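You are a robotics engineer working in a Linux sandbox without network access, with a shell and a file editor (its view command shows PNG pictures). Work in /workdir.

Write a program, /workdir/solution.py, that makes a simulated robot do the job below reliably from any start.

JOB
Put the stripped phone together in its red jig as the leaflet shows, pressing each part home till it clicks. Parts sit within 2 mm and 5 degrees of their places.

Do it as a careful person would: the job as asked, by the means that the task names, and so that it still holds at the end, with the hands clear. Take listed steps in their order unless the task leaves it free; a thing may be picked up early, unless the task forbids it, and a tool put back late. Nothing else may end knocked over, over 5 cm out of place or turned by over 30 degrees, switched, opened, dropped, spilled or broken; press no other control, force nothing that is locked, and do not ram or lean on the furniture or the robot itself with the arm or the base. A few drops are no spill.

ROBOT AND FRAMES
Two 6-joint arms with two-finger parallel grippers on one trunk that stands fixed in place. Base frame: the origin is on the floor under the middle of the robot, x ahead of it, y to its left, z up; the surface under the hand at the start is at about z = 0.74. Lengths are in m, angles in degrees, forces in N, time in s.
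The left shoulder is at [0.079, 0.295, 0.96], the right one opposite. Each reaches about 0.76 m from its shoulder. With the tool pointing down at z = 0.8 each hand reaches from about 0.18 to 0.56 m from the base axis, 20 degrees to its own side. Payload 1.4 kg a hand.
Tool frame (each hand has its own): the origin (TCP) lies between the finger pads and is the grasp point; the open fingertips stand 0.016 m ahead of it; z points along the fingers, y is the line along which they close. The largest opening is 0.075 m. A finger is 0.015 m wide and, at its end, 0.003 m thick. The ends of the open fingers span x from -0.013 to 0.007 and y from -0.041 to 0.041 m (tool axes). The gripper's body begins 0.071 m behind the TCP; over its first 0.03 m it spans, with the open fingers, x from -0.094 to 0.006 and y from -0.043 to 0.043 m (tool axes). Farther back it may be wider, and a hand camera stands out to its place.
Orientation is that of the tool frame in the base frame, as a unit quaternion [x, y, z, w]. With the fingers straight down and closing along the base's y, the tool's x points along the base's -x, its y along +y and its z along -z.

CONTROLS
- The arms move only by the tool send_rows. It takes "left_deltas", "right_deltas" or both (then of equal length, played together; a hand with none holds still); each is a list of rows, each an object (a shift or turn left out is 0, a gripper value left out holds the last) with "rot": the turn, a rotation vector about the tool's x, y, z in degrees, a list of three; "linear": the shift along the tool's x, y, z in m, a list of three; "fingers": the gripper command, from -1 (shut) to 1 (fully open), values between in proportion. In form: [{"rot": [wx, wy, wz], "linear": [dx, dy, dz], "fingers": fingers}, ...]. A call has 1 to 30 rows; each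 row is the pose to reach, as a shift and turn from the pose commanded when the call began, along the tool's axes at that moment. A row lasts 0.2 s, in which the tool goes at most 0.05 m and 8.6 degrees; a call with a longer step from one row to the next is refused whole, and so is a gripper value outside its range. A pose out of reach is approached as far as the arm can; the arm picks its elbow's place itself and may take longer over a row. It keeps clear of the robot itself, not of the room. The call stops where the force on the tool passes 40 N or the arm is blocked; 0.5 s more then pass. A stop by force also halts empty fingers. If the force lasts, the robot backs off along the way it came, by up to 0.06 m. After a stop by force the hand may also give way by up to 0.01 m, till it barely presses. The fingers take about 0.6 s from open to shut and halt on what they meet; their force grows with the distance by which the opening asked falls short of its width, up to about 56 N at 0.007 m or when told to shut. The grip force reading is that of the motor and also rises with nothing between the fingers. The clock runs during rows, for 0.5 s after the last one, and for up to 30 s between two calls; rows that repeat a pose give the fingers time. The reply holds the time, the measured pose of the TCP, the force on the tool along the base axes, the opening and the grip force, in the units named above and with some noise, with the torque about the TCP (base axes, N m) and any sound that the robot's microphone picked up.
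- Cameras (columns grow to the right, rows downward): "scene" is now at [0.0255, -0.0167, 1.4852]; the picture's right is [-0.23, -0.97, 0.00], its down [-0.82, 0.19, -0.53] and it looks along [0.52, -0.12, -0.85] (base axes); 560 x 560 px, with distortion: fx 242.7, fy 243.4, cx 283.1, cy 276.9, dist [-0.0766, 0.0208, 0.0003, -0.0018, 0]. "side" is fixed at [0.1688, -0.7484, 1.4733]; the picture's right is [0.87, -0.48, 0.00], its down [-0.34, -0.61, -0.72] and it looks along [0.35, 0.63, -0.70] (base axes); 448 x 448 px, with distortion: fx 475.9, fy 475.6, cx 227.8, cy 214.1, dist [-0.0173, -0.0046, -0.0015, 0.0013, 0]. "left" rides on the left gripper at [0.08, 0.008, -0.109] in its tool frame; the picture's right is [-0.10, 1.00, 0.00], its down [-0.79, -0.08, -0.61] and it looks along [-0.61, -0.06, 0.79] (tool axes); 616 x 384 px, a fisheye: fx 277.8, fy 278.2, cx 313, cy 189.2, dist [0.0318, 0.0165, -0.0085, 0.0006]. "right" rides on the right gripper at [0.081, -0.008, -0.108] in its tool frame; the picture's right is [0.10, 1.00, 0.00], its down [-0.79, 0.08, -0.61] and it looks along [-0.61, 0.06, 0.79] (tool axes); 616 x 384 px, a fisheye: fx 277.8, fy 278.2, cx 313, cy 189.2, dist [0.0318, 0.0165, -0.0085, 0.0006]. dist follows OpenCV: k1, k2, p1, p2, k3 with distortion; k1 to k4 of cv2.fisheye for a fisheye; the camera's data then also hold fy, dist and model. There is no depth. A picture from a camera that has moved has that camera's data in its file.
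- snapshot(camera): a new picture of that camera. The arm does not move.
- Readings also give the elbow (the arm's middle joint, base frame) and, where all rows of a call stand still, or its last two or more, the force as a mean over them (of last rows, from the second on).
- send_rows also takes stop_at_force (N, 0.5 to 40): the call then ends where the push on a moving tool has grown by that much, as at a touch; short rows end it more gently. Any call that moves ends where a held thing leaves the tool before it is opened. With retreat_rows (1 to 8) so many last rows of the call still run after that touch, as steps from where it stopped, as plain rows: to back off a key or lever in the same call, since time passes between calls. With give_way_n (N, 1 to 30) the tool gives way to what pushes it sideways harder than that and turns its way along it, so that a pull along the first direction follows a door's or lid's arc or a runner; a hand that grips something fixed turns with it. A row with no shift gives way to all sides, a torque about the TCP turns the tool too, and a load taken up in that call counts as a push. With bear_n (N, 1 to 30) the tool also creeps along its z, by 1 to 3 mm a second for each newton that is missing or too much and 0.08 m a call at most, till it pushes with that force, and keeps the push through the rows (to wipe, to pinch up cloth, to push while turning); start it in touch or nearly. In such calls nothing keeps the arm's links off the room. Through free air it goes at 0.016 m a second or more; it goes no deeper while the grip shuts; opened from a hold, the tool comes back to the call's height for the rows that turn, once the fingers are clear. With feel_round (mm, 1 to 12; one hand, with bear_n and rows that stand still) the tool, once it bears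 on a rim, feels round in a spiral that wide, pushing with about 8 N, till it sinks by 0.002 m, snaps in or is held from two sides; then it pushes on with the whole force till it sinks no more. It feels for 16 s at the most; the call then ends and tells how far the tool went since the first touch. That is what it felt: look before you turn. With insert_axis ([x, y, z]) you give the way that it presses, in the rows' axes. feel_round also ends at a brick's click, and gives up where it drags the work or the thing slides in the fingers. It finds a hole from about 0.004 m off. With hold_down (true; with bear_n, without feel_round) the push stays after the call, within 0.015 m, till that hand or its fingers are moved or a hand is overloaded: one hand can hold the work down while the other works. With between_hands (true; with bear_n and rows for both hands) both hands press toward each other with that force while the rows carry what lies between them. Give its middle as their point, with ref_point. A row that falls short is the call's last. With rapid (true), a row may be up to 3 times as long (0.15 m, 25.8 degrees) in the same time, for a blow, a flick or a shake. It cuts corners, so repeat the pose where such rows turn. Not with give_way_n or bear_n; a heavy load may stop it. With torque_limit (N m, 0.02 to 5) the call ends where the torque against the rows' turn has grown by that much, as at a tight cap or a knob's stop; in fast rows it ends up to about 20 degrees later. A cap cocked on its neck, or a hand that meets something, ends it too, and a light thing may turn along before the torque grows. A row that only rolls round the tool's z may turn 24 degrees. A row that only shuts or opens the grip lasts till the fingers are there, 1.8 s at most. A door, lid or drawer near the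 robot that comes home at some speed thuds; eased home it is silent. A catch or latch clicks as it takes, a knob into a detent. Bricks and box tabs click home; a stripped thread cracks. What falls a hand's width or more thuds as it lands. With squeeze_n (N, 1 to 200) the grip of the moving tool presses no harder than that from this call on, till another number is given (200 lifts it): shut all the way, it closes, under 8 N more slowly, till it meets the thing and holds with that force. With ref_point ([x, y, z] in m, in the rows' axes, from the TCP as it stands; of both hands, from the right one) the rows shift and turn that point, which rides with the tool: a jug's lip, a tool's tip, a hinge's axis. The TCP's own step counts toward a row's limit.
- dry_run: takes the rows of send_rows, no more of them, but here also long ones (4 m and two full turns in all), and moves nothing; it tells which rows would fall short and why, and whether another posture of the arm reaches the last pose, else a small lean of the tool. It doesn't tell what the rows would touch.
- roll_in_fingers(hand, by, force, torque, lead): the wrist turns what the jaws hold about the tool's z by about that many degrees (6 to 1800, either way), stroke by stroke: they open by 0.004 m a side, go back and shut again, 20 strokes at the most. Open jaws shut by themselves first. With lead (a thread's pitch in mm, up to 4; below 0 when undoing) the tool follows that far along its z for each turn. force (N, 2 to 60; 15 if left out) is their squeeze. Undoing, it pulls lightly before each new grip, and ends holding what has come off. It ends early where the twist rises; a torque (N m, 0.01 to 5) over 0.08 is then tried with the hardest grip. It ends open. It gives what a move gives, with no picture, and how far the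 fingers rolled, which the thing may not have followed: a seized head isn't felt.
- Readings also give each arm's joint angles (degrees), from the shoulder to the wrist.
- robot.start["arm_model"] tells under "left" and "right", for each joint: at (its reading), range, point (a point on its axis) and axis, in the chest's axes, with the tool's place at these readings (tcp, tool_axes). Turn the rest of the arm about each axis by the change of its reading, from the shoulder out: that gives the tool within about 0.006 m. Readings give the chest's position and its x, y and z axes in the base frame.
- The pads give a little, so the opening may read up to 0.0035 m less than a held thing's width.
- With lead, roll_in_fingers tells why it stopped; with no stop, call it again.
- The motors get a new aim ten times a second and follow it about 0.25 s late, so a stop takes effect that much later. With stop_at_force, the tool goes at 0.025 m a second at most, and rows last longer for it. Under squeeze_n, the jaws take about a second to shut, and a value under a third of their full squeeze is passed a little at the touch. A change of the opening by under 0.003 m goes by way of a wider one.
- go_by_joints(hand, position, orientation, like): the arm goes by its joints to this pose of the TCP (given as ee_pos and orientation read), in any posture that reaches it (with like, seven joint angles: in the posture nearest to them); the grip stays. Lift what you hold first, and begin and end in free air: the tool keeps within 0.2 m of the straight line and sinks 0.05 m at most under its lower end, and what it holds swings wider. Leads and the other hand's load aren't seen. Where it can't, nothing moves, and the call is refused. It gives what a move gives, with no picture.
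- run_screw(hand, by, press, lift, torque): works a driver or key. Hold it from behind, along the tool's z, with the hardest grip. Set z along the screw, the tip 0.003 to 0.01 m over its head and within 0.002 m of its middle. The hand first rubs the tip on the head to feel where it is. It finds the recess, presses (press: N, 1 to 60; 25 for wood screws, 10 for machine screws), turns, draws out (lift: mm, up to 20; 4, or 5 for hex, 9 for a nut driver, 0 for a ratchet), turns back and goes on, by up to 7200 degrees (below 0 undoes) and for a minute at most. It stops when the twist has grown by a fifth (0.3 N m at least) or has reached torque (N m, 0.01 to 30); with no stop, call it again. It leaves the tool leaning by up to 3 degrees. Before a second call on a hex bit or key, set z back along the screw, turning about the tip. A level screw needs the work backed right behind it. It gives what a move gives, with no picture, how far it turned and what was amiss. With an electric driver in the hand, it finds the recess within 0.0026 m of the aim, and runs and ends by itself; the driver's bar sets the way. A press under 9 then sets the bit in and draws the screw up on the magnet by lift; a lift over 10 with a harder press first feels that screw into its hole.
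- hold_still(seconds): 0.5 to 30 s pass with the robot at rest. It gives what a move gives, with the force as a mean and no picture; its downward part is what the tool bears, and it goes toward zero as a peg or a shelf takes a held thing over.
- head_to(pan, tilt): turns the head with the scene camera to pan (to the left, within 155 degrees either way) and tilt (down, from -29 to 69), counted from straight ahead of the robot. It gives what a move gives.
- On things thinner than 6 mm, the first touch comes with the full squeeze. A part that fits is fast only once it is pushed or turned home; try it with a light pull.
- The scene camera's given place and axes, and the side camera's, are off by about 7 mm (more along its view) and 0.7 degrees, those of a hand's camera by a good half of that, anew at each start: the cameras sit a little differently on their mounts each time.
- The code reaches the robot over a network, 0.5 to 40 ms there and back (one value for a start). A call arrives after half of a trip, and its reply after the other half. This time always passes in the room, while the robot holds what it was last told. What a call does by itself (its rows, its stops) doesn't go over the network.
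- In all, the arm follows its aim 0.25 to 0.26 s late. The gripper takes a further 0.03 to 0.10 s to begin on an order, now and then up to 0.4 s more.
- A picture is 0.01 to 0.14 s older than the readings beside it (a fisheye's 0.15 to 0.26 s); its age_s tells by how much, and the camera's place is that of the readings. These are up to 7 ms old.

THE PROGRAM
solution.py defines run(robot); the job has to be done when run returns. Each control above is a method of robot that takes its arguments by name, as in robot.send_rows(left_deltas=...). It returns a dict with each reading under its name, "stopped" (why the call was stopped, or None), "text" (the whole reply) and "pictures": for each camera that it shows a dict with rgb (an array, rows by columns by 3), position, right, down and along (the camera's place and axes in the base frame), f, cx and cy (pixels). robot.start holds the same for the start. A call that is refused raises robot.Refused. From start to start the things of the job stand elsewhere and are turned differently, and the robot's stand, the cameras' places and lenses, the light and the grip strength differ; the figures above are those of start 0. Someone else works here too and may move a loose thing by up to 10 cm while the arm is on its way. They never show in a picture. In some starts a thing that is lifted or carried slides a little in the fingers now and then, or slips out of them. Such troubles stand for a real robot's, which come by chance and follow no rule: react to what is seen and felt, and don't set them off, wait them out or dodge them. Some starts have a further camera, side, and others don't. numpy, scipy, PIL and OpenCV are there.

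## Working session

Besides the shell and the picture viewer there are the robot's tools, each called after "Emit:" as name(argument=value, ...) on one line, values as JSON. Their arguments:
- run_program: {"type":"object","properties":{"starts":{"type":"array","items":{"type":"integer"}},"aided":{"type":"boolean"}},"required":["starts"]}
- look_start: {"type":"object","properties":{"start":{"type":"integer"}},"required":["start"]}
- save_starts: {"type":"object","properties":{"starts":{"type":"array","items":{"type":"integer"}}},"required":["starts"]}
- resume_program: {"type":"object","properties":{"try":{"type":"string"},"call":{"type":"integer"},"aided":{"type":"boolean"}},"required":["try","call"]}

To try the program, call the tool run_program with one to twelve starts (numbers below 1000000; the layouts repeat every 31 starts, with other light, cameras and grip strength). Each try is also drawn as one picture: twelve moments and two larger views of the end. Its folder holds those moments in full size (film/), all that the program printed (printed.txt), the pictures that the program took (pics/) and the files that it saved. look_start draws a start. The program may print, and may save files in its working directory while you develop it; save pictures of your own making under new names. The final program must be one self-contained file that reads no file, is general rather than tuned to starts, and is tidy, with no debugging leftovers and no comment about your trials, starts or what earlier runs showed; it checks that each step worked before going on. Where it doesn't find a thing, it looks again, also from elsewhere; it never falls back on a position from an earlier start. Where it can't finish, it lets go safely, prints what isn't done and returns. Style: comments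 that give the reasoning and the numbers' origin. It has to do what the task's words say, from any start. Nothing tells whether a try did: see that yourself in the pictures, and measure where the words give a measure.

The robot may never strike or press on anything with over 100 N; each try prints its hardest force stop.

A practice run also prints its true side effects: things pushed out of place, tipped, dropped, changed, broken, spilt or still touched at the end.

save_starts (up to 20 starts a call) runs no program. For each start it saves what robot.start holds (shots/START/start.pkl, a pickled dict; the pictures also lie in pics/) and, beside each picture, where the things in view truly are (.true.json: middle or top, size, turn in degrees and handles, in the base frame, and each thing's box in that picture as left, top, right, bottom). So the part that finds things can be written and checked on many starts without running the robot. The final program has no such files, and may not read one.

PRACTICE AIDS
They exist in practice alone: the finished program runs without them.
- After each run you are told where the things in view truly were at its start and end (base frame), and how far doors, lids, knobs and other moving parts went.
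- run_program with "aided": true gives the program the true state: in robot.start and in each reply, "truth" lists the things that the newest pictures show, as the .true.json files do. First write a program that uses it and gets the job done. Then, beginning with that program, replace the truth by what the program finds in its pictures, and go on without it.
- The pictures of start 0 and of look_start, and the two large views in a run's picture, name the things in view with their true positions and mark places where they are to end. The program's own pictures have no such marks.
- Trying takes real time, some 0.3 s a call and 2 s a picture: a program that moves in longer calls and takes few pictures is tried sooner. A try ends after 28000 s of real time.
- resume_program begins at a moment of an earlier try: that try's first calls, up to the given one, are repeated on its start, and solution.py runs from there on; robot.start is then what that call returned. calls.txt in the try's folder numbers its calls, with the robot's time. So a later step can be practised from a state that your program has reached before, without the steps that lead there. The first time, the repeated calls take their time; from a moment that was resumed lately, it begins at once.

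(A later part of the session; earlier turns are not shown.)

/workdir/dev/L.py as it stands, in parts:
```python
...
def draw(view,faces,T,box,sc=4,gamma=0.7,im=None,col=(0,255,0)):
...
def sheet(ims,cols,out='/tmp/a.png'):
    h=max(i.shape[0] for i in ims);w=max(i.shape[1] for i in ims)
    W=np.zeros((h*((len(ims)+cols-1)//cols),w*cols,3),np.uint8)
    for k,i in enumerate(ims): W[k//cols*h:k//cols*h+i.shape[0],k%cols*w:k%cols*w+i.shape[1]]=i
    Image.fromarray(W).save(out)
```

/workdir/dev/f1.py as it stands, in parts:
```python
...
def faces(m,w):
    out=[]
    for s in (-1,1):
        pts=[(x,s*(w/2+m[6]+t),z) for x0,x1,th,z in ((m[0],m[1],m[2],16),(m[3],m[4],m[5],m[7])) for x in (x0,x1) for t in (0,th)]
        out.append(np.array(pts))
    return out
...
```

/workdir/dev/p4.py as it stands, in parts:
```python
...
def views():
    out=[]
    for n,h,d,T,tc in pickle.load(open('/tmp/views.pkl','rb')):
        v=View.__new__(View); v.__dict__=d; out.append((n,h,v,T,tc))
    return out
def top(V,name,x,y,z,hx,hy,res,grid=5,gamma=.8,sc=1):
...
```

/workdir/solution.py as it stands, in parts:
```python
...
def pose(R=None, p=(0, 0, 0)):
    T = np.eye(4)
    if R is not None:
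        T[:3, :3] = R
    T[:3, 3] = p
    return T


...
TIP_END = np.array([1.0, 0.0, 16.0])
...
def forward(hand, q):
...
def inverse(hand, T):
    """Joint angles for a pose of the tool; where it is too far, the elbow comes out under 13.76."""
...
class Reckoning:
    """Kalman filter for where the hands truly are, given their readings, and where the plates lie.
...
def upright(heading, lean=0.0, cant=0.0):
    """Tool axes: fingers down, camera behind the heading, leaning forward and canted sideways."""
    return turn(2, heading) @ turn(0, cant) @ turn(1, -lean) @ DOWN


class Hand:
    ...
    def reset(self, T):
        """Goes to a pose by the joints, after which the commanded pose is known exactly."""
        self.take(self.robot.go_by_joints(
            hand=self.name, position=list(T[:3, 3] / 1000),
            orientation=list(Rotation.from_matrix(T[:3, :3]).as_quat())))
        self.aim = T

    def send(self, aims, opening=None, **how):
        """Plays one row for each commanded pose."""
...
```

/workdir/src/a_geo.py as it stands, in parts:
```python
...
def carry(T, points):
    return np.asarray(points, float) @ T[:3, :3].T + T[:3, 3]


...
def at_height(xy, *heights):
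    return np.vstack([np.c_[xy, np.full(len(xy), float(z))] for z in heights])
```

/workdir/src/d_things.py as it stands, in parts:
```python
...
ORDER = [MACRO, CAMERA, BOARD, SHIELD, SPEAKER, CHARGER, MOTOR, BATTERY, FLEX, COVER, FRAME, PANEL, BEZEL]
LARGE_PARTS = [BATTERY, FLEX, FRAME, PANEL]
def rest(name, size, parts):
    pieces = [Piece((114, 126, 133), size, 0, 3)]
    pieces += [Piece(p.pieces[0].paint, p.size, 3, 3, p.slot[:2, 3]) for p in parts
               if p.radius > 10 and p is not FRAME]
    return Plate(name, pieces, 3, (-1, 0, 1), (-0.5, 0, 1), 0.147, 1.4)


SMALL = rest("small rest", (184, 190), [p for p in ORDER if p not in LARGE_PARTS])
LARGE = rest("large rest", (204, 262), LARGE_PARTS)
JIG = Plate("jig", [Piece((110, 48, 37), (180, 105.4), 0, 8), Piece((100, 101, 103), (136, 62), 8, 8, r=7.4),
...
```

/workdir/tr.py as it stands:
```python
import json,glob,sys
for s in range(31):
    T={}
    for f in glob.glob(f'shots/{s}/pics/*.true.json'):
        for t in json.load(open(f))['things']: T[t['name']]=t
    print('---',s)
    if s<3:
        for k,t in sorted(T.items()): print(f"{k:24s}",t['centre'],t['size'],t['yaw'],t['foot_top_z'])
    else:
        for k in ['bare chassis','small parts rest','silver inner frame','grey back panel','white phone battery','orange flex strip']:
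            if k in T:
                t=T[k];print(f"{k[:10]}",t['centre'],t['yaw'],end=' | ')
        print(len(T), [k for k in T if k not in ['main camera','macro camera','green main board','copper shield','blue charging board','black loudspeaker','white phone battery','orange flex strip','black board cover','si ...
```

```bash
cd /workdir; cat dev/e1.py dev/e2.py dev/p3.py dev/p4.py dev/p5.py dev/p8.py dev/p9.py dev/lay.py; ls start0/pics; cat shots/0/pics/000_scene.true.json | head -c 5000
```

```text
def at_tip(p,R): return pose(R,np.array(p)-R@TIP_END)
def main(robot):
    K=Reckoning(); R=Hand(robot,'right',K)
    R.in_camera=find_fingertips(View(robot.start['pictures']['right']),R.in_camera,R.opening)
    K.put('jig',true_pose(robot,'bare chassis',740),(8,2))
    J=K.place('jig')
    R.reset(at_tip(carry(J,[9,0,70]),upright(0))); print('after reset',R.q-inverse('right',R.aim))
    R.grip(20)
    def look(T):
        tip=carry(R.tool(),TIP_END); v=R.look(); ok=R.sight(v,JIG); J=K.place('jig')
        print('    look',ok,'innov',carry(R.tool(),TIP_END)-tip,'err',carry(R.tool(),TIP_END)-carry(T,TIP_END),'rot',unstep(inv(T)@R.tool())[3:])
    look(R.tool())
    rng=np.random.default_rng(0)
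    for head,lean in ((0,0),(-80,0),(0,20)):
        T=at_tip(carry(K.place('jig'),[9,0,40]),upright(head,lean)); R.settle(T,tries=2); look(T)
        for k in range(9):
            T=at_tip(carry(K.place('jig'),[9,0,16]+rng.normal(size=3)*[.7,.7,.3]),upright(head,lean))
            d=R.arrive(T); R.lag=R.lag+d
            print(k,'dq',d,'read err',carry(R.tool(),TIP_END)-carry(T,TIP_END),'lag',R.lag,R.force)
            if k%2==0: look(T)
        # touch test
        for z in (12,11,10,8,5):
            T=at_tip(carry(K.place('jig'),[9,0,z]),upright(head,lean)); R.arrive(T)
            print('touch',z,carry(inv(K.place('jig'))@R.tool(),TIP_END),R.force)
            if z in (10,5):
                look(T); print('   corners',carry(inv(K.place('jig'))@R.tool(),[[x,y,16] for x in (6.2,-4.3) for y in (-11,11)])[:,2])
    R.arrive(shifted(T,z=50))
def at_tip(p,R): return pose(R,np.array(p)-R@TIP_END)
def main(robot):
    K=Reckoning(); R=Hand(robot,'right',K)
    T=at_tip([478,-150,800],upright(0)); R.reset(T); q=inverse('right',T); W=R.WAY; S=R.STICK
    rng=np.random.default_rng(0)
    V={'fast2':lambda q:[q-W*(2*S+2)]*2+[q]*2,
       'fast1':lambda q:[q-W*(2*S+.7)]*2+[q]*2,
       'ramp4':lambda q:[q-W*(2*S+3)*k for k in (.5,1,1,.66,.33,0,0)],
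       'slow':lambda q:[q-W*(2*S+1)*k for k in (1,1,.5,.4,.3,.2,.1,0,0)],
       'over':lambda q:[q-W*(2*S+1)]*2+[q+W*S*.8,q-W*S*.6,q-W*S*.6],
       'dither':lambda q:[q+W*S*k for k in (-2,-2,1.7,1.7,-1.4,-1.4,1.15,1.15,-.9,-.9,.7,.7,0)],
       'hard':lambda q:[q-W*(2*S+2)]*2+[q+W*S*1.5,q-W*S,q-W*S],
       }
    for name,f in V.items():
        E=[];P=[]
        for k in range(8):
            qq=q+(rng.normal(size=6)*.1 if k>3 else 0)
            R.send([forward('right',a) for a in f(qq)],rapid=True)
            E.append(R.q-qq); P.append(carry(R.read,TIP_END)-carry(forward('right',qq),TIP_END))
        E=np.array(E[1:]);P=np.array(P[1:]); print(name,'mean',E.mean(0),'sd',E.std(0),'tip sd',P.std(0)); print(E[:,:4].T)
exec(open('/workdir/dev/L.py').read())
from types import SimpleNamespace as NS
MOUNT={'left':step([80.4,7.7,-109.3,-28.45,-31.35,91.74]),'right':step([80.2,-8.0,-109.8,-30.57,-27.74,81.11])}
PL={'jig':JIG,'small':SMALL,'large':LARGE}
def reading(r,h): return pose(Rotation.from_quat(r[h+'_orientation']).as_matrix(),1e3*np.array(r[h+'_ee_pos']))
def track(run,places,tags=None,verbose=True):
    L=load(run); K=Reckoning(); out=[]
    for n,T in places.items(): K.put(n,T,(1,.5))
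    st=L[0][1]; TC={h:find_fingertips(View(st['pictures'][h]),inv(MOUNT[h]),1e3*st[h+'_grip_width']) for h in MOUNT}
    for i,h,p,r in pics(L):
        if h not in MOUNT or (tags and L[i][0] not in tags): continue
        t0=time.time(); v=View(p); hide_gripper(v,TC[h],1e3*r[h+'_grip_width'])
        R=reading(r,h); R[:3,:3]=v.told[:3,:3]@MOUNT[h][:3,:3].T
        q=inverse(h,R); K.move_on(h,q)
        before=K.tool(h,q)
        n=min(places,key=lambda n:norm(K.place(n)[:3,3]-before[:3,3]))
        T,H=K.expect(h,n); S=H@K.P@H.T
        f=fit_plate(v,PL[n],TC[h]@T,S)
        if f is None:
            best=None
            for dx in (-16,0,16):
                for dy in (-16,0,16):
                    g=fit_plate(v,PL[n],TC[h]@T,S,TC[h]@T@flat(dx,dy,0))
                    if g and (best is None or g[2]>best[2]): best=g
            f=best
        if f is None: print(i,h,n,'FAIL'); continue
        v.grey=bench_grey(v,PL[n],f[0]); K.learn(h,n,inv(TC[h])@f[0],f[1])
        tip=pose(p=(0,0,16)); d=unstep(inv(T)@tip)[:3]; d2=unstep(inv(f[0])@TC[h]@tip)[:3]
        if verbose: print(i,h,n,f[2],f[3],'%.2f'%f[4],'tip innov',d2-d,'rot',unstep(inv(T)@inv(TC[h])@f[0])[3:],'sd',np.sqrt(np.diag(f[1])),'%.2fs'%(time.time()-t0))
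        out.append((n,h,v,f[0],TC[h]))
    if verbose:
        for h in MOUNT: print(h,K.x[K.slot[h]])
    return out
if __name__=='__main__':
    o=track('008',{'small':flat(460,102,740,-60),'large':flat(412,-392,740,-81)})
    o+=track('005',{'jig':flat(478,-140,740,-90)},['jig'])
    pickle.dump([(n,h,v.__dict__,T,tc) for n,h,v,T,tc in o],open('/tmp/views.pkl','wb'))
exec(open('/workdir/dev/L.py').read())
def views():
    out=[]
    for n,h,d,T,tc in pickle.load(open('/tmp/views.pkl','rb')):
        v=View.__new__(View); v.__dict__=d; out.append((n,h,v,T,tc))
    return out
def top(V,name,x,y,z,hx,hy,res,grid=5,gamma=.8,sc=1):
    S=[];W=[]
    for n,h,v,T,tc in V:
        if n!=name: continue
        X,Y=np.meshgrid(np.arange(-hx,hx+1e-6,res),np.arange(hy,-hy-1e-6,-res))
        P=carry(T,np.dstack([X+x,Y+y,0*X+z])); uv=v.project(P).astype(np.float32)
        c=cv2.remap(v.rgb,uv[...,0],uv[...,1],cv2.INTER_CUBIC); f=v.sample(uv)[1]
        d=norm(P,axis=-1); cs=abs(P@T[:3,2])/d
        S.append(c);W.append(f*(cs**2/d*150)**6)
    S=np.array(S);W=np.array(W)[...,None]+1e-12
    a=(S*W).sum(0)/W.sum(0); raw=a.copy()
    a=a+1.2*(a-cv2.GaussianBlur(a,(0,0),0.6/res))
    a=(255*(a.clip(0,255)/255)**gamma).astype(np.uint8)
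    for g in np.arange(-100,101,grid):
        L=8 if g else 16
        if abs(g)<=hx: k=int(round((g+hx)/res)); a[:L,k]=a[-L:,k]=(255,0,255)
        if abs(g)<=hy: k=int(round((hy-g)/res)); a[k,:L]=a[k,-L:]=(255,0,255)
    return a,raw
if __name__=='__main__':
    V=views()
    ims=[top(V,'small',x,y,13+z,12.5,12.5,1/14)[0] for x,y,z in [(0,-62,5),(62,-62,5),(-62,-62,3),(62,-8,3),(-62,56,4),(62,56,2)]]
    sheet(ims,3,'/tmp/a.png')
    ims=[top(V,'small',-62,-8,16,22,22,1/12)[0],top(V,'small',0,54,19,22,32,1/12)[0],top(V,'small',0,-8,15,20,12,1/12)[0]]
    sheet(ims,3,'/tmp/b.png')
    ims=[top(V,'large',0,-92,16.5,100,30,1/7,10)[0],top(V,'large',0,-4,20,75,36,1/7,10)[0],top(V,'large',0,92,15,75,36,1/7,10)[0]]
    sheet(ims,1,'/tmp/c.png')
exec(open('/workdir/dev/p4.py').read().split("if __name__")[0])
# a, b, r, x, y, z0, z1 ; kind: 'o' round
M={
'main camera':('small',0,-62,[[12,12,0,0,0,0,3.6],[9,9,4.5,0,0,3.6,5]]),
'macro camera':('small',62,-62,[[9,9,0,0,0,0,3.6],[6.4,6.4,3.2,0,0,3.6,5]]),
'motor':('small',-62,-62,[[10,10,5,0,0,0,3],[7.2,7.2,3.6,0,0,3,3]]),
'charging board':('small',62,-8,[[18,19,0,0,0,0,1.6],[3.6,9,0,-5.5,0,1.6,2.6],[7,8.5,0,5.5,0,1.6,3.2]]),
'speaker':('small',-62,56,[[18,17,0,0,0,0,4],[14,10.4,0,0,0,4,4],[9,6.4,0,0,0,4,4]]),
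'shield':('small',62,56,[[18,20,0,0,0,0,2]]),
'main board':('small',-62,-8,[[36,34,0,0,0,0,1.6],[20,22.5,0,-5.8,4,1.6,1.6],[8.6,12,0,11.8,9,1.6,3],[4,9,0,14.5,-11.5,1.6,2.6]]),
'cover':('small',0,54,[[37,55,2,0,0,0,6],[5,5,0,-11.4,21,6,6],[16,12,0,2.5,8,6,6],[10.5,10.5,5.25,-11.4,-18,6,6],[7.5,7.5,3.75,4.5,-18,6,6]]),
'bezel':('small',0,-8,[[30,15,7,0,0,0,1.6],[12,12,6,-8,0,2,2],[12,12,6,8,0,2,2],[7.4,7.4,3.7,-8,0,2,2],[7.4,7.4,3.7,8,0,2,2]]),
'battery':('large',-52,-92,[[66,48,1,0,0,0,4],[5,47,0,-30,0,4,4]]),
'flex':('large',54,-92,[[83,9,0,0,0,2,2],[4.5,9,0,-39,0,2,2],[4.5,9,0,39,0,2,2]]),
'frame':('large',0,-4,[[136,62,8,0,0,0,7],[109.5,58,5,-11.2,0,7,7],[5,5,0,55,-19.5,7,7]]),
'panel':('large',0,92,[[136,62,8,0,0,0,1.6],[8.5,8.5,4.25,-56.5,-17.8,1.6,1.6],[6.4,6.4,3.2,-41,-17.8,1.6,1.6]]),
}
def mk(B,B0):
    F=[]
    for (a,b,r,x,y,z0,z1),o in zip(B,B0):
        if o[2] and o[2]*2==o[0]==o[1]: b=a; r=a/2
        if o[2]==0: r=0
        ol=outline(a,b,min(max(r,0.01*(o[2]>0)),a/2,b/2),x,y)
        if o[5]!=o[6]: F.append(at_height(ol,o[5] if o[5]==0 else B[0][6],z1))
        F.append(at_height(ol,z1))
    return F
def bundle(name,V,iters=5):
    rest,px,py,B0=M[name]; B0=np.array(B0,float); B=B0.copy()
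    free=[(i,j) for i in range(len(B)) for j in range(7) if j!=5 and not(j==2 and (B0[i,2]==0 or B0[i,2]*2==B0[i,0])) and not (j==1 and B0[i,2]*2==B0[i,0]) and not (i==0 and j in(3,4))]
    U=[]
    for n,h,v,T,tc in V:
        if n!=rest: continue
        T=T@flat(px,py,13)
        pts=carry(T,at_height(outline(B0[0,0]*.8,B0[0,1]*.8),2)); f=v.sample(v.project(along_edges(pts,6))[None])[1].mean()
        if f>0.6 and norm(T[:3,3])<215: U.append([v,T,np.zeros(6)])
    off=np.zeros(6); sp=np.array([.3,.3,.25,.15,.15,.15])
    for it in range(iters):
        n=len(free)+6; H=np.zeros((n,n)); g=np.zeros(n); keep=[]; cost=0
        for u in U:
            v,T,d=u; TT=T@step(off+d); F=mk(B,B0); bl=1.6 if it<2 else 0.95; m=Match(v,F,TT,bl,2*bl+1.5)
            r,J,sh,col=m.compare(F,TT); w=(24*(np.square(r).sum((1,2))/(3*m.use.sum(1)+1)+4))[:,None,None]**-.5
            cols=[]
            for i,j in free:
                B2=B.copy();B2[i,j]+=.03; cols.append(((r-m.compare(mk(B2,B0),TT)[0])*w).ravel()/.03)
            J=(J*w[...,None]).reshape(-1,6); A=np.c_[np.array(cols).T,J]; cost+=np.square(r).sum()/m.use.sum()/3/len(U); r=(r*w).ravel()
            D=np.linalg.inv(J.T@J+np.diag(sp**-2.)); C=A.T@J; e=J.T@r-d/sp**2
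            H+=A.T@A-C@D@C.T; g+=A.T@r-C@D@e; keep.append((D,C,e))
        pw=np.r_[np.full(len(free),1/.7**2),1,1,1e4,100,100,.3]; cur=np.r_[[B[k]-B0[k] for k in free],off]
        x=np.linalg.solve(H+np.diag(pw),g-pw*cur)
        for k,dx in zip(free,x): B[k]+=dx
        off+=x[-6:]
        for u,(D,C,e) in zip(U,keep): u[2]=u[2]+D@(e-C.T@x)
    print(name,len(U),'rms',round(cost**.5,1),'off',off,'view sd',np.std([u[2] for u in U],0)); print(np.round(B,2).tolist(),flush=True)
    ims=[]
    for v,T,d in sorted(U,key=lambda u:norm(u[1][:3,3]))[:6:2]:
        TT=T@step(off+d); uv=v.project(carry(TT,np.vstack(mk(B,B0)))); c=((uv.min(0)+uv.max(0))/2).astype(int); hw=int(np.ptp(uv,axis=0).max()/2+6)
        x0,y0=max(c[0]-hw,0),max(c[1]-hw,0)
        ims.append(cv2.resize(draw(v,mk(B,B0),TT,(x0,y0,x0+2*hw,y0+2*hw),max(2,250//(2*hw)+1)),(250,250),interpolation=cv2.INTER_AREA))
    return ims
if __name__=='__main__':
    V=views(); ims=[]
    for name in sys.argv[1:]: ims+=bundle(name,V)
    sheet(ims,6,'/tmp/%s.png'%sys.argv[1][0])
exec(open("dev/p4.py").read().rsplit("if __name__",1)[0])
V=views(); rng=np.random.default_rng(1)
for part in ORDER:
    E=[];S=[];F=[];t1=t2=0
    for n,h,v,T,tc in V:
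        if n!=('large' if part in LARGE_PARTS else 'small'): continue
        T=T@part.slot
        f=v.sample(v.project(along_edges(carry(T,at_height(part.pieces[0].outline,2)),6))[None])[1].mean()
        if f<0.6 or norm(T[:3,3])>215: continue
        t=time.time(); A,s=search(v,part,T@flat(*rng.normal(size=2)*2,0,rng.normal()*3),7,10); t1+=time.time()-t
        t=time.time(); B,sd=fit_faces(v,part.faces,part.paints,A,[2,2,.05,.1,.1,4]); t2+=time.time()-t
        E.append(np.r_[unstep(inv(T)@A)[[0,1,5]],unstep(inv(T)@B)[[0,1,5]],sd[[0,1,5]]]); S.append(s)
    E=np.array(E); print('%-16s'%part.name,len(E),'search sd',E[:,:3].std(0),'fit mean',E[:,3:6].mean(0),'sd',E[:,3:6].std(0),'claims',np.median(E[:,6:],0),'score',np.percentile(S,[0,50,100]),'%.2f %.2f'%(t1/len(E),t2/len(E)))
exec(open("dev/p4.py").read().rsplit("if __name__",1)[0])
V=views(); D=[]
for ip,part in enumerate(ORDER):
    for iv,(n,h,v,T,tc) in enumerate(V):
        if n!=('large' if part in LARGE_PARTS else 'small'): continue
        T=T@part.slot
        f=v.sample(v.project(along_edges(carry(T,at_height(part.pieces[0].outline,2)),6))[None])[1].mean()
        if f<0.6 or norm(T[:3,3])>215: continue
        A,s=search(v,part,T,5,0)
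        B,sd=fit_faces(v,part.faces,part.paints,A,[2,2,.05,.1,.1,4]); eye=inv(T)[:3,3]
        uv=v.project(T[:3,3]); e=unstep(inv(T)@B)[:2]
        D.append((ip,iv,*e,*(eye[:2]/eye[2]),*uv,*(v.project(B[:3,3])-uv)))
D=np.array(D); pickle.dump(D,open('/tmp/D.pkl','wb'))
for ip,part in enumerate(ORDER):
    d=D[D[:,0]==ip]; A=np.zeros((2*len(d),3)); A[0::2,0]=1;A[1::2,1]=1;A[:,2]=d[:,4:6].ravel(); b=d[:,2:4].ravel()
    x=np.linalg.lstsq(A,b,rcond=None)[0]; print('%-16s'%part.name,'x y dz',x*[1,1,-1],'res',(b-A@x).std().round(2))
for iv in (2,7,16,17):
    print(iv); print(D[D[:,1]==iv][:,[0,2,3,4,5,6,7,8,9]])
import json,glob,numpy as np,sys
sys.path.insert(0,'dev')
from kin import *
SM={'main camera':(0,-62),'macro camera':(62,-62),'vibration motor':(-62,-62),'green main board':(-62,-8),'twin lens bezel':(0,-8),'blue charging board':(62,-8),'black loudspeaker':(-62,56),'black board cover':(0,54),'copper shield':(62,56),'small parts rest':(0,0)}
LG={'white phone battery':(-52,-92),'orange flex strip':(54,-92),'silver inner frame':(0,-4),'grey back panel':(0,92),'large parts rest':(0,0)}
def layout(s):
    T={}
    for f in glob.glob(f'shots/{s}/pics/*.true.json'):
        for t in json.load(open(f))['things']: T[t['name']]=t
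    out={}
    for nm,D in (('small',SM),('large',LG)):
        c=[np.array(T[k]['centre'][:2])-rz(T[k]['yaw'])[:2,:2]@np.array(D[k])*1e-3 for k in D if k in T]
        y=[T[k]['yaw'] for k in D if k in T]
        out[nm]=(np.mean(c,0),np.median(y)) if c else None
    out['jig']=np.array(T['bare chassis']['centre'][:2]) if 'bare chassis' in T else None
    return out,T
if __name__=='__main__':
    for s in range(31):
        L,T=layout(s)
        f=lambda c,y,p:c+rz(y)[:2,:2]@np.array(p)*1e-3
        r=lambda h,p:np.linalg.norm(p-BASE[h][:2])
        sm=[f(*L['small'],p) for p in SM.values()]
        print(s,'jig',L['jig'],'small',np.round(L['small'][0],3),L['small'][1],'maxL %.3f'%max(r('left',p) for p in sm),'minR %.3f'%min(r('right',p) for p in sm),'large',*( (np.round(L['large'][0],3),L['large'][1],[round(r('right',f(*L['large'],p)),3) for p in list(LG.values())[:4]]) if L['large'] else ()))
000_left.json
000_left.png
000_right.json
000_right.png
000_scene.json
000_scene.png
000_side.json
000_side.png
{"time_s": 0.0, "things": [{"name": "main camera", "centre": [0.437, 0.115, 0.755], "size": [0.012, 0.012, 0.005], "yaw": -92.0, "tilt": 0, "foot_top_z": [0.753, 0.758]}, {"name": "macro camera", "centre": [0.435, 0.053, 0.755], "size": [0.009, 0.009, 0.005], "yaw": -92.0, "tilt": 0, "foot_top_z": [0.753, 0.758]}, {"name": "green main board", "centre": [0.493, 0.175, 0.755], "size": [0.036, 0.034, 0.003], "yaw": -92.0, "tilt": 0, "foot_top_z": [0.753, 0.756], "box": [192, 279, 203, 289]}, {"name": "copper shield", "centre": [0.553, 0.049, 0.754], "size": [0.018, 0.02, 0.002], "yaw": -92.0, "tilt": 0, "foot_top_z": [0.753, 0.755], "box": [228, 261, 234, 266]}, {"name": "blue charging board", "centre": [0.489, 0.051, 0.754], "size": [0.018, 0.019, 0.003], "yaw": -92.0, "tilt":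 0, "foot_top_z": [0.753, 0.756], "box": [230, 276, 235, 281]}, {"name": "black loudspeaker", "centre": [0.557, 0.173, 0.755], "size": [0.018, 0.017, 0.004], "yaw": -92.0, "tilt": 0, "foot_top_z": [0.753, 0.757], "box": [194, 267, 199, 271]}, {"name": "white phone battery", "centre": [0.424, -0.37, 0.755], "size": [0.066, 0.048, 0.004], "yaw": -83.0, "tilt": 0, "foot_top_z": [0.753, 0.757], "box": [341, 264, 363, 280]}, {"name": "orange flex strip", "centre": [0.436, -0.475, 0.754], "size": [0.083, 0.009, 0.002], "yaw": -83.0, "tilt": 0, "foot_top_z": [0.753, 0.755], "box": [367, 260, 387, 268]}, {"name": "black board cover", "centre": [0.553, 0.111, 0.756], "size": [0.037, 0.055, 0.006], "yaw": -92.0, "tilt": 0, "foot_top_z": [0.753, 0.759], "box": [209, 260, 219, 273]}, {"name": "silver inner frame", "centre": [0.517, -0.411, 0.756], "size": [0.136, 0.062, 0.007], "yaw": -83.0, "tilt": 0, "foot_top_z": [0.753, 0.759], "box": [334, 241, 372, 261]}, {"name": "grey back panel", "centre": [0.612, -0.4, 0.754], "size": [0.136, 0.062, 0.002], "yaw": -83.0, "tilt": 0, "foot_top_z": [0.753, 0.755], "box": [324, 229, 345, 241]}, {"name": "twin lens bezel", "centre": [0.491, 0.113, 0.754], "size": [0.03, 0.015, 0.002], "yaw": -92.0, "tilt": 0, "foot_top_z": [0.753, 0.755], "box": [210, 279, 219, 284]}, {"name": "small parts rest", "centre": [0.499, 0.113, 0.746], "size": [0.184, 0.19, 0.013], "yaw": -92.0, "tilt": 0, "foot_top_z": [0.74, 0.753], "box": [189, 256, 244, 310]}, {"name": "bare chassis", "centre": [0.478, -0.14, 0.75], "size": [0.136, 0.062, 0.004], "yaw": -90.0, "tilt": 0, "foot_top_z": [0.748, 0.752], "box": [267, 270, 297, 282]}, {"name": "orange plug", "centre": [0.379, 0.523, 0.745], "size": [0.011, 0.011, 0.046], "yaw": -90.0, "tilt": 90, "foot_top_z": [0.74, 0.751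], "box": [88, 329, 94, 343]}]}
```

View /workdir/start0/pics/000_scene.png

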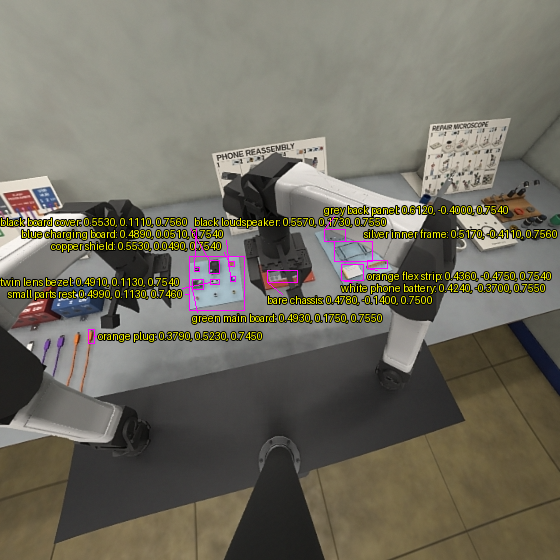

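```bash
cd /workdir; ls /tmp/*.pkl /tmp/*.png; for r in 004 005 008 009; do ls runs/${r}*/pics | wc -l; done; cat > /tmp/t.py <<'E'
exec(open("/workdir/dev/p4.py").read().rsplit("if __name__",1)[0])
V=views()
print([(n,h) for n,h,*_ in V])
ims=[top(V,'jig',0,0,10,95,58,1/6,10)[0]]
sheet(ims,1,'/tmp/a.png')
ims=[top(V,'small',0,0,15,100,100,1/4,10)[0]]
sheet(ims,1,'/tmp/b.png')
ims=[top(V,'large',0,0,15,110,140,1/3,10)[0]]
sheet(ims,1,'/tmp/c.png')
E
rm -f /tmp/a.png /tmp/b.png /tmp/c.png; python3 /tmp/t.py
```

```text
/tmp/D.pkl
/tmp/a.png
/tmp/b.png
/tmp/c.png
/tmp/fing.pkl
/tmp/jig.pkl
/tmp/m.png
/tmp/rest.pkl
/tmp/views.pkl
50
64
88
58
[('small', 'left'), ('small', 'left'), ('small', 'left'), ('small', 'left'), ('small', 'left'), ('small', 'left'), ('small', 'left'), ('small', 'left'), ('small', 'left'), ('small', 'left'), ('small', 'left'), ('small', 'left'), ('small', 'left'), ('small', 'left'), ('small', 'left'), ('small', 'left'), ('small', 'left'), ('small', 'left'), ('small', 'left'), ('large', 'right'), ('large', 'right'), ('large', 'right'), ('large', 'right'), ('large', 'right'), ('large', 'right'), ('large', 'right'), ('large', 'right'), ('large', 'right'), ('large', 'right'), ('large', 'right'), ('large', 'right'), ('large', 'right'), ('large', 'right'), ('large', 'right'), ('large', 'right'), ('large', 'right'), ('large', 'right'), ('large', 'right'), ('large', 'right'), ('large', 'right'), ('jig', 'right'), ('jig', 'right'), ('jig', 'right'), ('jig', 'right'), ('jig', 'right'), ('jig', 'right'), ('jig', 'right'), ('jig', 'right'), ('jig', 'right')]
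```

View /tmp/a.png

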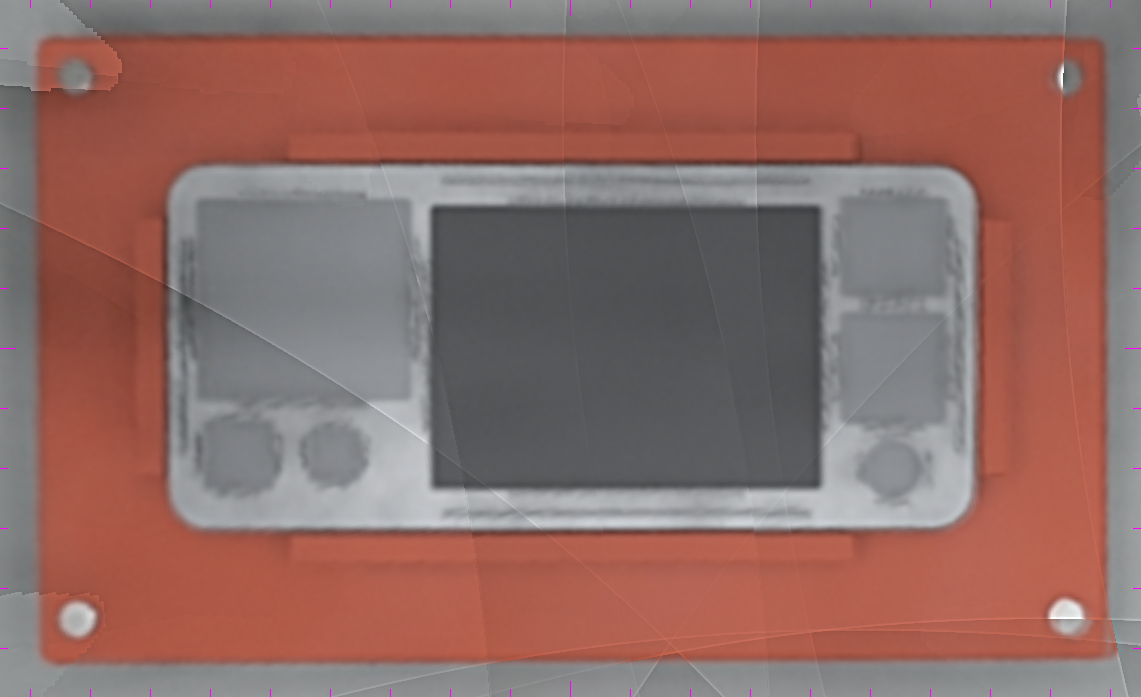

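View /tmp/b.png

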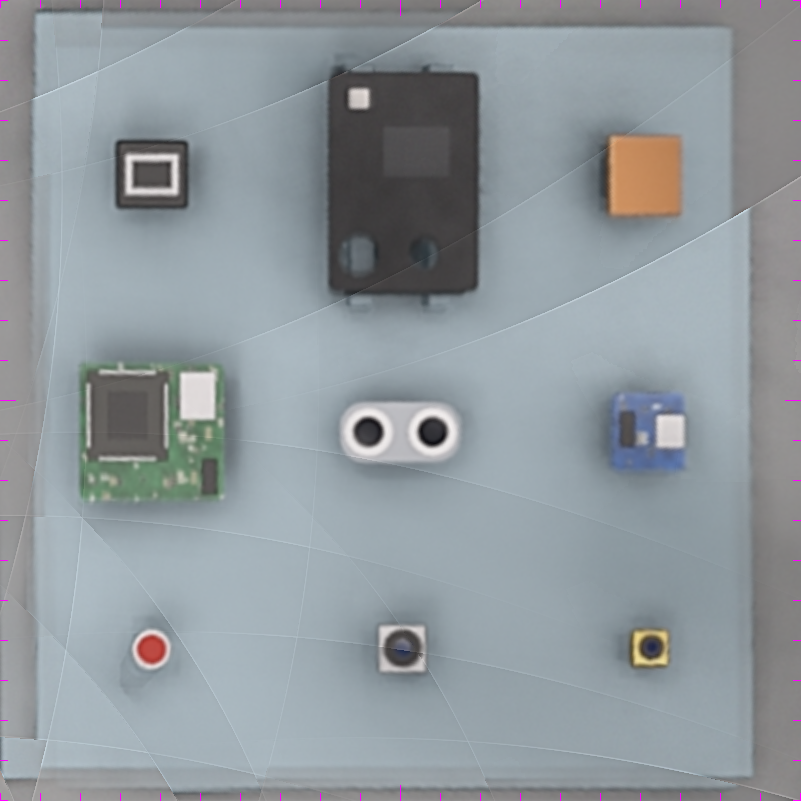

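View /tmp/c.png

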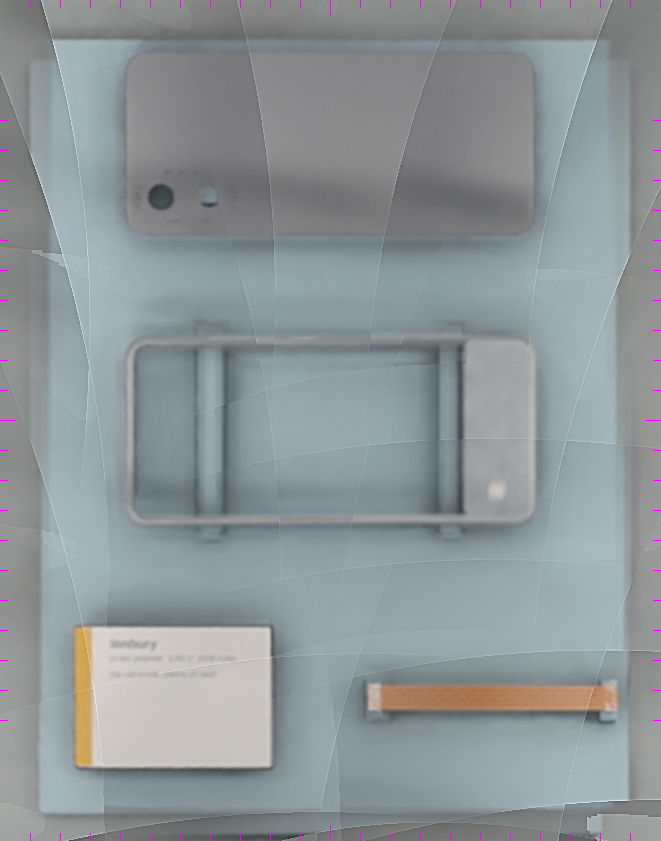

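```bash
cd /workdir; sed -i 's/Piece((114, 126, 133), size, 0, 3)/Piece((114, 126, 133), size, 0, 4)/; s/p.size, 3, 3, p.slot/p.size, 4, 4, p.slot/; s/return Plate(name, pieces, 3, /return Plate(name, pieces, 4, /' src/d_things.py; python3 dev/p3.py | tail -3; python3 dev/p9.py | head -13
cat > /tmp/t.py <<'E'
exec(open("/workdir/dev/p4.py").read().rsplit("if __name__",1)[0])
V=views(); ims=[]
for k in (2,7,16,22):
    n,h,v,T,tc=V[k]; P=SMALL if n=='small' else LARGE
    F=[at_height(P.pieces[0].outline,4),at_height(P.pieces[0].outline,0)]
    F=[f for p in ORDER if (p in LARGE_PARTS)==(n=='large') for f in [carry(p.slot,g) for g in p.faces[:2]]]+F
    ims.append(draw(v,F,T,(100,20,520,330),2))
sheet(ims,2)
E
rm /tmp/a.png; python3 /tmp/t.py
```

```text
56 right jig 75 75 0.08 tip innov [-2.18 -0.41 -0.36] rot [-0.01 -0.1   0.25] sd [0.1  0.14 0.24 0.22 0.2  0.12] 0.11s
left [0. 0. 0. 0. 0. 0. 0. 0. 0. 0. 0. 0. 0. 0. 0. 0. 0. 0. 0. 0. 0.]
right [-0.39  1.93 -2.33  4.3   0.91  0.43  0.35 -1.29 -0.12 -0.45  0.18 -0.69 -0.1  -0.01 -0.01  0.37  0.06  0.1   0.11 -0.15  0.3 ]
macro camera     x y dz [ 0.87 -0.12 -1.23] res 0.27
main camera      x y dz [ 0.27 -0.2  -0.5 ] res 0.25
main board       x y dz [-0.12  0.13 -0.51] res 0.24
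copper shield    x y dz [ 0.73  0.58 -1.69] res 0.14
loudspeaker      x y dz [-0.09  0.56 -0.53] res 0.31
charging board   x y dz [ 0.51  0.25 -0.95] res 0.19
vibration motor  x y dz [-0.21 -0.19 -0.06] res 0.21
battery          x y dz [-0.25 -0.27 -0.32] res 0.27
flex strip       x y dz [ 0.12 -0.24  0.12] res 0.27
board cover      x y dz [ 0.17  0.51 -0.64] res 0.19
inner frame      x y dz [0.16 0.17 0.05] res 0.5
back panel       x y dz [ 0.54  0.72 -0.94] res 0.77
lens bezel       x y dz [0.35 0.13 0.05] res 0.26
```

View /tmp/a.png

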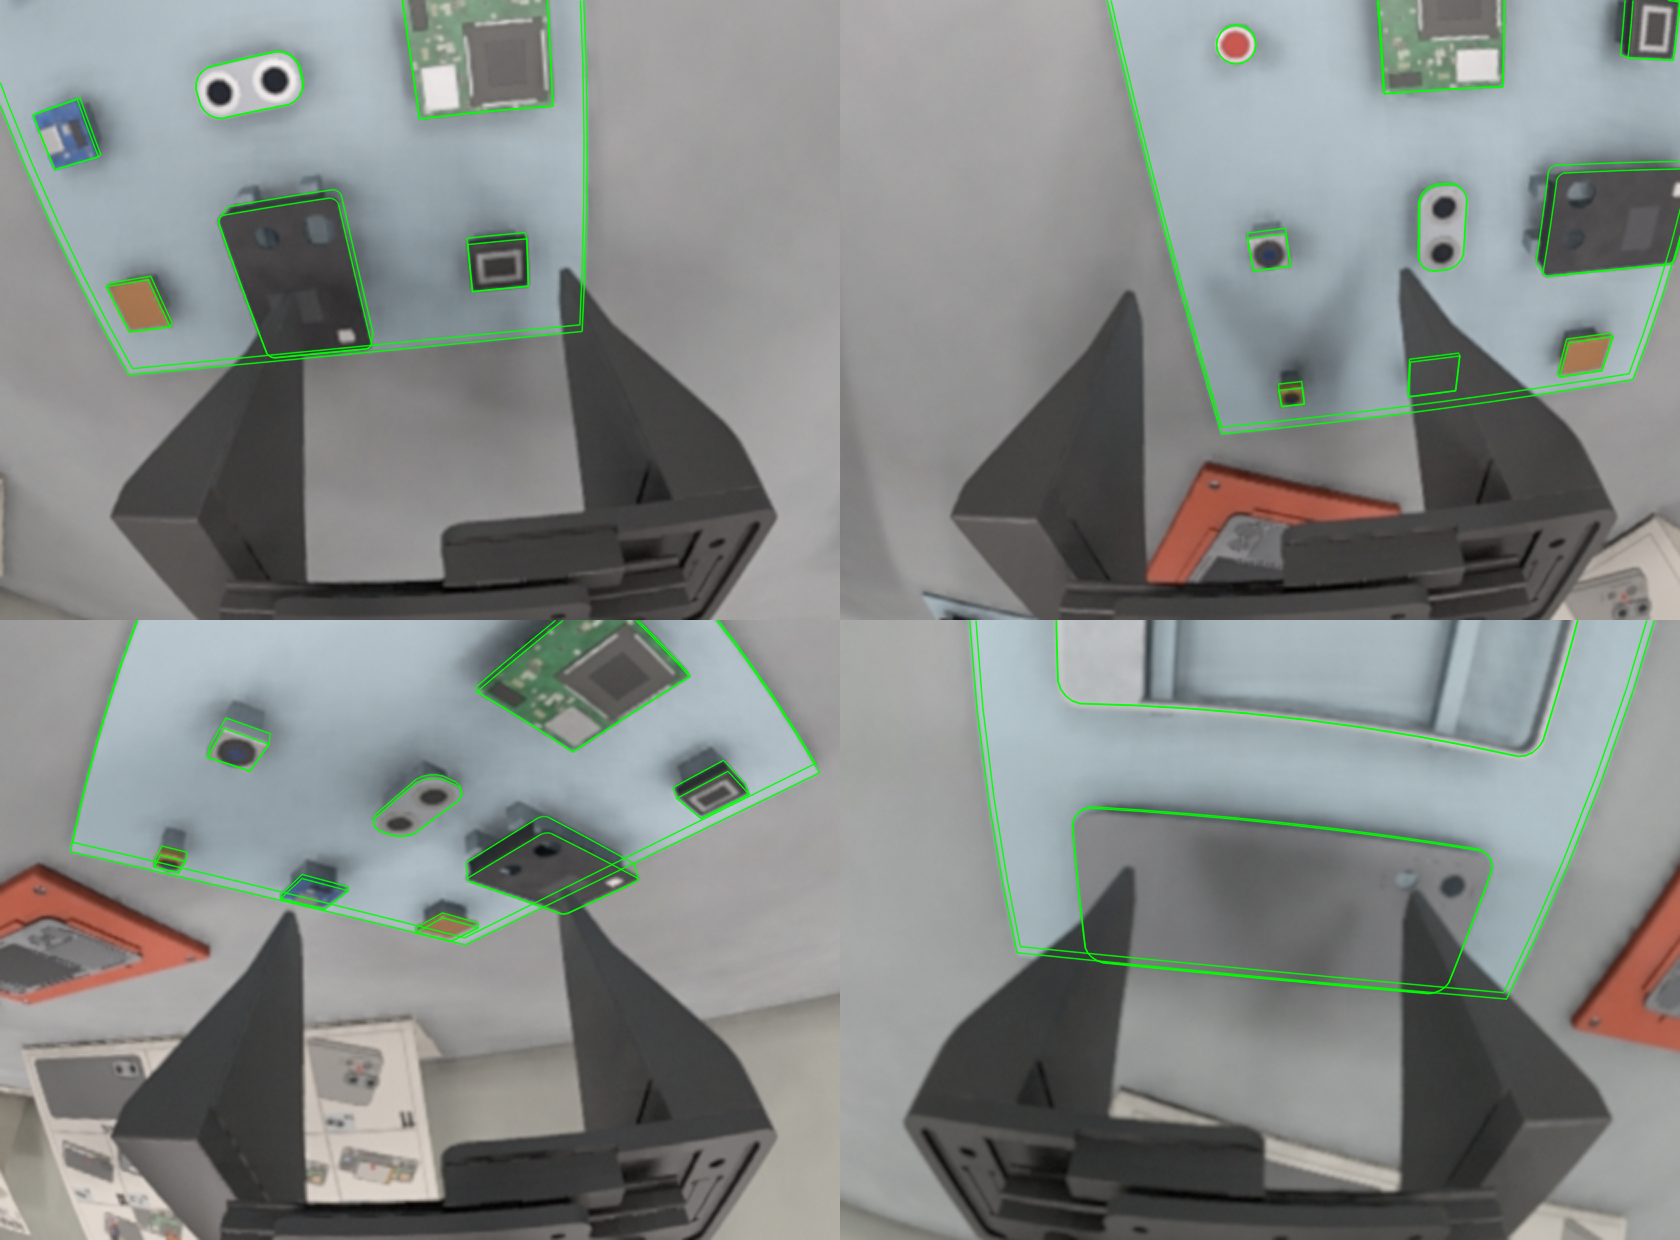

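```bash
cd /workdir; sed -i 's/size, 0, 4)\]/size, 0, 4.3)]/; s/p.size, 4, 4, p.slot/p.size, 4.3, 4.3, p.slot/; s/return Plate(name, pieces, 4, /return Plate(name, pieces, 4.3, /; s/(184, 190)/(183.3, 189.3)/; s/(204, 262)/(203.4, 261.3)/' src/d_things.py; (python3 dev/p3.py >/dev/null; python3 dev/p9.py | head -13) ; cat dev/t3.py; head -c 5000 runs/007_start0/printed.txt; cat runs/010_start0/printed.txt | head -50
```

```text
macro camera     x y dz [ 0.67  0.15 -1.02] res 0.27
main camera      x y dz [ 0.29  0.04 -0.26] res 0.25
main board       x y dz [ 0.11  0.17 -0.26] res 0.25
copper shield    x y dz [ 0.53  0.39 -1.48] res 0.14
loudspeaker      x y dz [ 0.15  0.38 -0.29] res 0.32
charging board   x y dz [ 0.3   0.29 -0.7 ] res 0.2
vibration motor  x y dz [0.04 0.04 0.19] res 0.21
battery          x y dz [-0.13 -0.01 -0.08] res 0.26
flex strip       x y dz [ 0.   -0.01  0.38] res 0.26
board cover      x y dz [ 0.18  0.32 -0.38] res 0.19
inner frame      x y dz [0.14 0.21 0.33] res 0.5
back panel       x y dz [ 0.59  0.54 -0.7 ] res 0.72
lens bezel       x y dz [0.37 0.17 0.29] res 0.27
import sys;sys.path.insert(0,'dev')
from kin import *
import pickle
np.set_printoptions(precision=2,suppress=True,linewidth=200,floatmode='fixed',sign=' ')
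L=pickle.load(open(sys.argv[1],'rb'))
h='right';q0=None;X=[];Y=[]
for i,(tag,r,c) in enumerate(L):
    if r.get('taken') or i<12: continue
    p=np.array(r[h+'_ee_pos']);R=Rot.from_quat(r[h+'_orientation']).as_matrix()
    qc=ik(h,*c[h]); q=ik(h,p,R); J=jac(h,q); tau=J.T@np.r_[r[h+'_force'],r[h+'_moment']]
    j=np.array(r[h+'_joint angles'])[[0,1,3,4,5,6]]-[0,0,0,0,90,0]
    if q0 is None: q0=qc
    X.append(j-qc);Y.append(tau)
    if i<92: print(i,'qc',(qc-q0)[:5],'q',(j-q0)[:5],'q-qc',(j-qc)[:5],'tau',tau[:4])
X=np.array(X);Y=np.array(Y)
for k in range(6): print(k,np.polyfit(np.radians(X[:,k]),Y[:,k],1),np.corrcoef(X[:,k],Y[:,k])[0,1])
1 go left t 2.2 p [392.7 149.7 803. ] err [-2.3  4.7  3. ] deg [ 0.3  0.1 -0.2] F [-1.8, 1.1, 0.3] w 0.0001 43.2  
2 go left t 3.4 p [399.4 146.8 759.7] err [ 4.4  1.8 11.7] deg [ 0.  -0.8 -0.2] F [-0.8, 1.4, 7.3] w 0.0001 43.4  
4 go left t 4.3 p [399.3 146.7 759.6] err [ 4.3  1.7 17.6] deg [ 0.  -0.8 -0.2] F [-0.7, 0.8, 7.8] w 0.0001 43.4  
6 go left t 5.7 p [401.  147.9 759.5] err [-9.   2.9 17.5] deg [0.9 1.7 0. ] F [-2.7, 1.3, 8.3] w 0.0001 43.0  
7 go left t 7.5 p [403.1 148.4 760. ] err [-26.9   3.4  18. ] deg [ 1.1  5.7 -0.1] F [-6.0, 1.0, 8.5] w 0.0001 43.3  
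8 go left t 9.2 p [410.3 148.7 760.2] err [-39.7   3.7  18.2] deg [ 1.3  8.5 -0.2] F [-6.9, 1.1, 6.8] w 0.0001 43.3  
9 go left t 10.7 p [432.9 147.6 760.5] err [-37.1   2.6  18.5] deg [ 0.9  8.1 -0.1] F [-7.6, 1.7, 6.3] w 0.0001 43.4  
11 go left t 13.1 p [425.6 144.4 760.3] err [30.6 -0.6 15.3] deg [-1.1 -5.4  0.1] F [4.5, 1.3, 9.3] w 0.0001 43.0  
12 go left t 14.4 p [391.7 148.1 812.3] err [-3.3  3.1 -7.7] deg [ 0.9  0.6 -0.3] F [0.2, 0.2, -0.7] w 0.0001 43.7  
fast2 mean [-0.37 -1.33  0.4  -0.14 -0.37 -0.35] sd [0.21 0.47 1.34 0.84 0.13 0.21] tip sd [2.62 1.24 3.43]
[[-0.17 -0.43 -0.46 -0.04 -0.45 -0.31 -0.74]
 [-1.51 -0.72 -1.94 -1.07 -2.   -1.25 -0.82]
 [ 1.89 -1.22  1.49  1.12  1.68 -0.88 -1.26]
 [-0.95  1.01 -0.64 -0.9  -0.91  0.51  0.91]]
fast1 mean [-0.52 -0.85 -0.77  0.51 -0.39 -0.42] sd [0.08 0.66 1.2  0.79 0.18 0.13] tip sd [1.56 0.68 2.97]
[[-0.55 -0.42 -0.48 -0.58 -0.65 -0.44 -0.51]
 [-0.04 -0.3  -0.24 -0.97 -1.04 -2.07 -1.26]
 [-2.72 -1.53 -0.53 -0.24 -0.84  1.52 -1.07]
 [ 1.65  0.93  0.34 -0.07  0.64 -0.96  1.07]]
ramp4 mean [-0.2  -0.78 -0.09  0.29 -0.45 -0.32] sd [0.13 0.45 0.82 0.44 0.15 0.13] tip sd [1.63 1.19 1.61]
[[-0.31 -0.06 -0.35 -0.09 -0.25  0.   -0.31]
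 [-0.82 -1.31 -0.73  0.02 -0.3  -1.14 -1.18]
 [-0.33  0.93  0.5  -1.72 -0.54 -0.02  0.55]
 [ 0.4  -0.23  0.06  1.26  0.22  0.04  0.26]]
slow mean [-0.27 -0.77 -0.12  0.18 -0.47 -0.35] sd [0.09 0.19 0.17 0.11 0.13 0.15] tip sd [1.23 0.78 1.65]
[[-0.08 -0.31 -0.39 -0.26 -0.29 -0.24 -0.34]
 [-0.44 -0.89 -0.95 -0.88 -0.55 -0.81 -0.91]
 [-0.19  0.14 -0.33 -0.09  0.12 -0.26 -0.25]
 [ 0.23  0.14  0.31  0.01  0.2   0.32  0.04]]
over mean [-0.35 -1.61  0.67 -0.01 -0.34 -0.38] sd [0.18 0.46 0.62 0.3  0.06 0.3 ] tip sd [1.78 1.3  2.28]
[[-0.41 -0.35 -0.63 -0.54 -0.28 -0.09 -0.14]
 [-1.35 -1.95 -1.72 -0.96 -1.17 -1.7  -2.43]
 [ 0.26  1.64  1.16 -0.35  0.24  0.85  0.9 ]
 [ 0.12 -0.52 -0.41  0.13  0.11  0.17  0.34]]
dither mean [-0.07 -0.01  0.28 -0.13  0.09  0.07] sd [0.09 0.33 0.64 0.3  0.07 0.15] tip sd [2.07 0.75 1.9 ]
[[-0.11 -0.06 -0.12 -0.1  -0.11 -0.15  0.13]
 [ 0.15  0.06 -0.61  0.46 -0.14  0.24 -0.26]
 [ 1.01  0.33  0.84 -0.94  0.55 -0.33  0.51]
 [-0.4  -0.28 -0.09  0.46 -0.5  -0.22  0.09]]
hard mean [-0.5  -0.82 -0.2   0.48 -0.47 -0.53] sd [0.28 0.57 1.18 0.66 0.07 0.35] tip sd [2.25 2.77 3.55]
[[-0.44 -0.74 -0.94 -0.33 -0.25 -0.09 -0.7 ]
 [-0.81 -0.66 -1.87 -0.72 -1.3  -0.49  0.09]
 [-0.6  -1.29  1.63  0.92  0.56 -1.91 -0.72]
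 [ 1.02  1.13 -0.36 -0.51  0.37  1.29  0.42]]
real time 102 {'go_by_joints': (1, 1), 'send_rows': (56, 100)} clock 107.3
```

```bash
cd /workdir; cat > dev/e3.py <<'E'
def at_tip(p,R): return pose(R,np.array(p)-R@TIP_END)
def main(robot):
    K=Reckoning(); R=Hand(robot,'right',K)
    T=at_tip([478,-150,800],upright(0)); R.reset(T); q=inverse('right',T); W=R.WAY; S=R.STICK
    rng=np.random.default_rng(0); lag=np.array([0.28,0.77,0.2,-0.15,0.46,0.38])
    try: print('read',len(open('/workdir/tr.py').read()))
    except Exception as e: print('noread',e)
    for gain,rows,short in ((1,1,.4),(.7,2,.4),(1,3,.4),(.6,1,.6)):
      print('gain',gain,rows,short)
      for k in range(4):
        qq=q+rng.normal(size=6)*.3; c=qq+lag-W*short
        R.send([forward('right',c-W*(2*S+1)*a) for a in (1,1,.5,.4,.3,.2,.1,0,0)],rapid=True)
        print('  first',(qq-R.q)*W,carry(R.read,TIP_END)-carry(forward('right',qq),TIP_END))
        for j in range(5):
            d=np.maximum((qq-R.q)*W,0)*gain*W; b=R.q
            R.send([forward('right',c+d*(i+1)/rows) for i in range(rows)]); c=c+d
            print('     inc',d*W,'moved',(R.q-b)*W,'left',(qq-R.q)*W,carry(R.read,TIP_END)-carry(forward('right',qq),TIP_END))
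E
cat src/*.py dev/wrap.py dev/e3.py > solution.py
```

```text
(no output)
```

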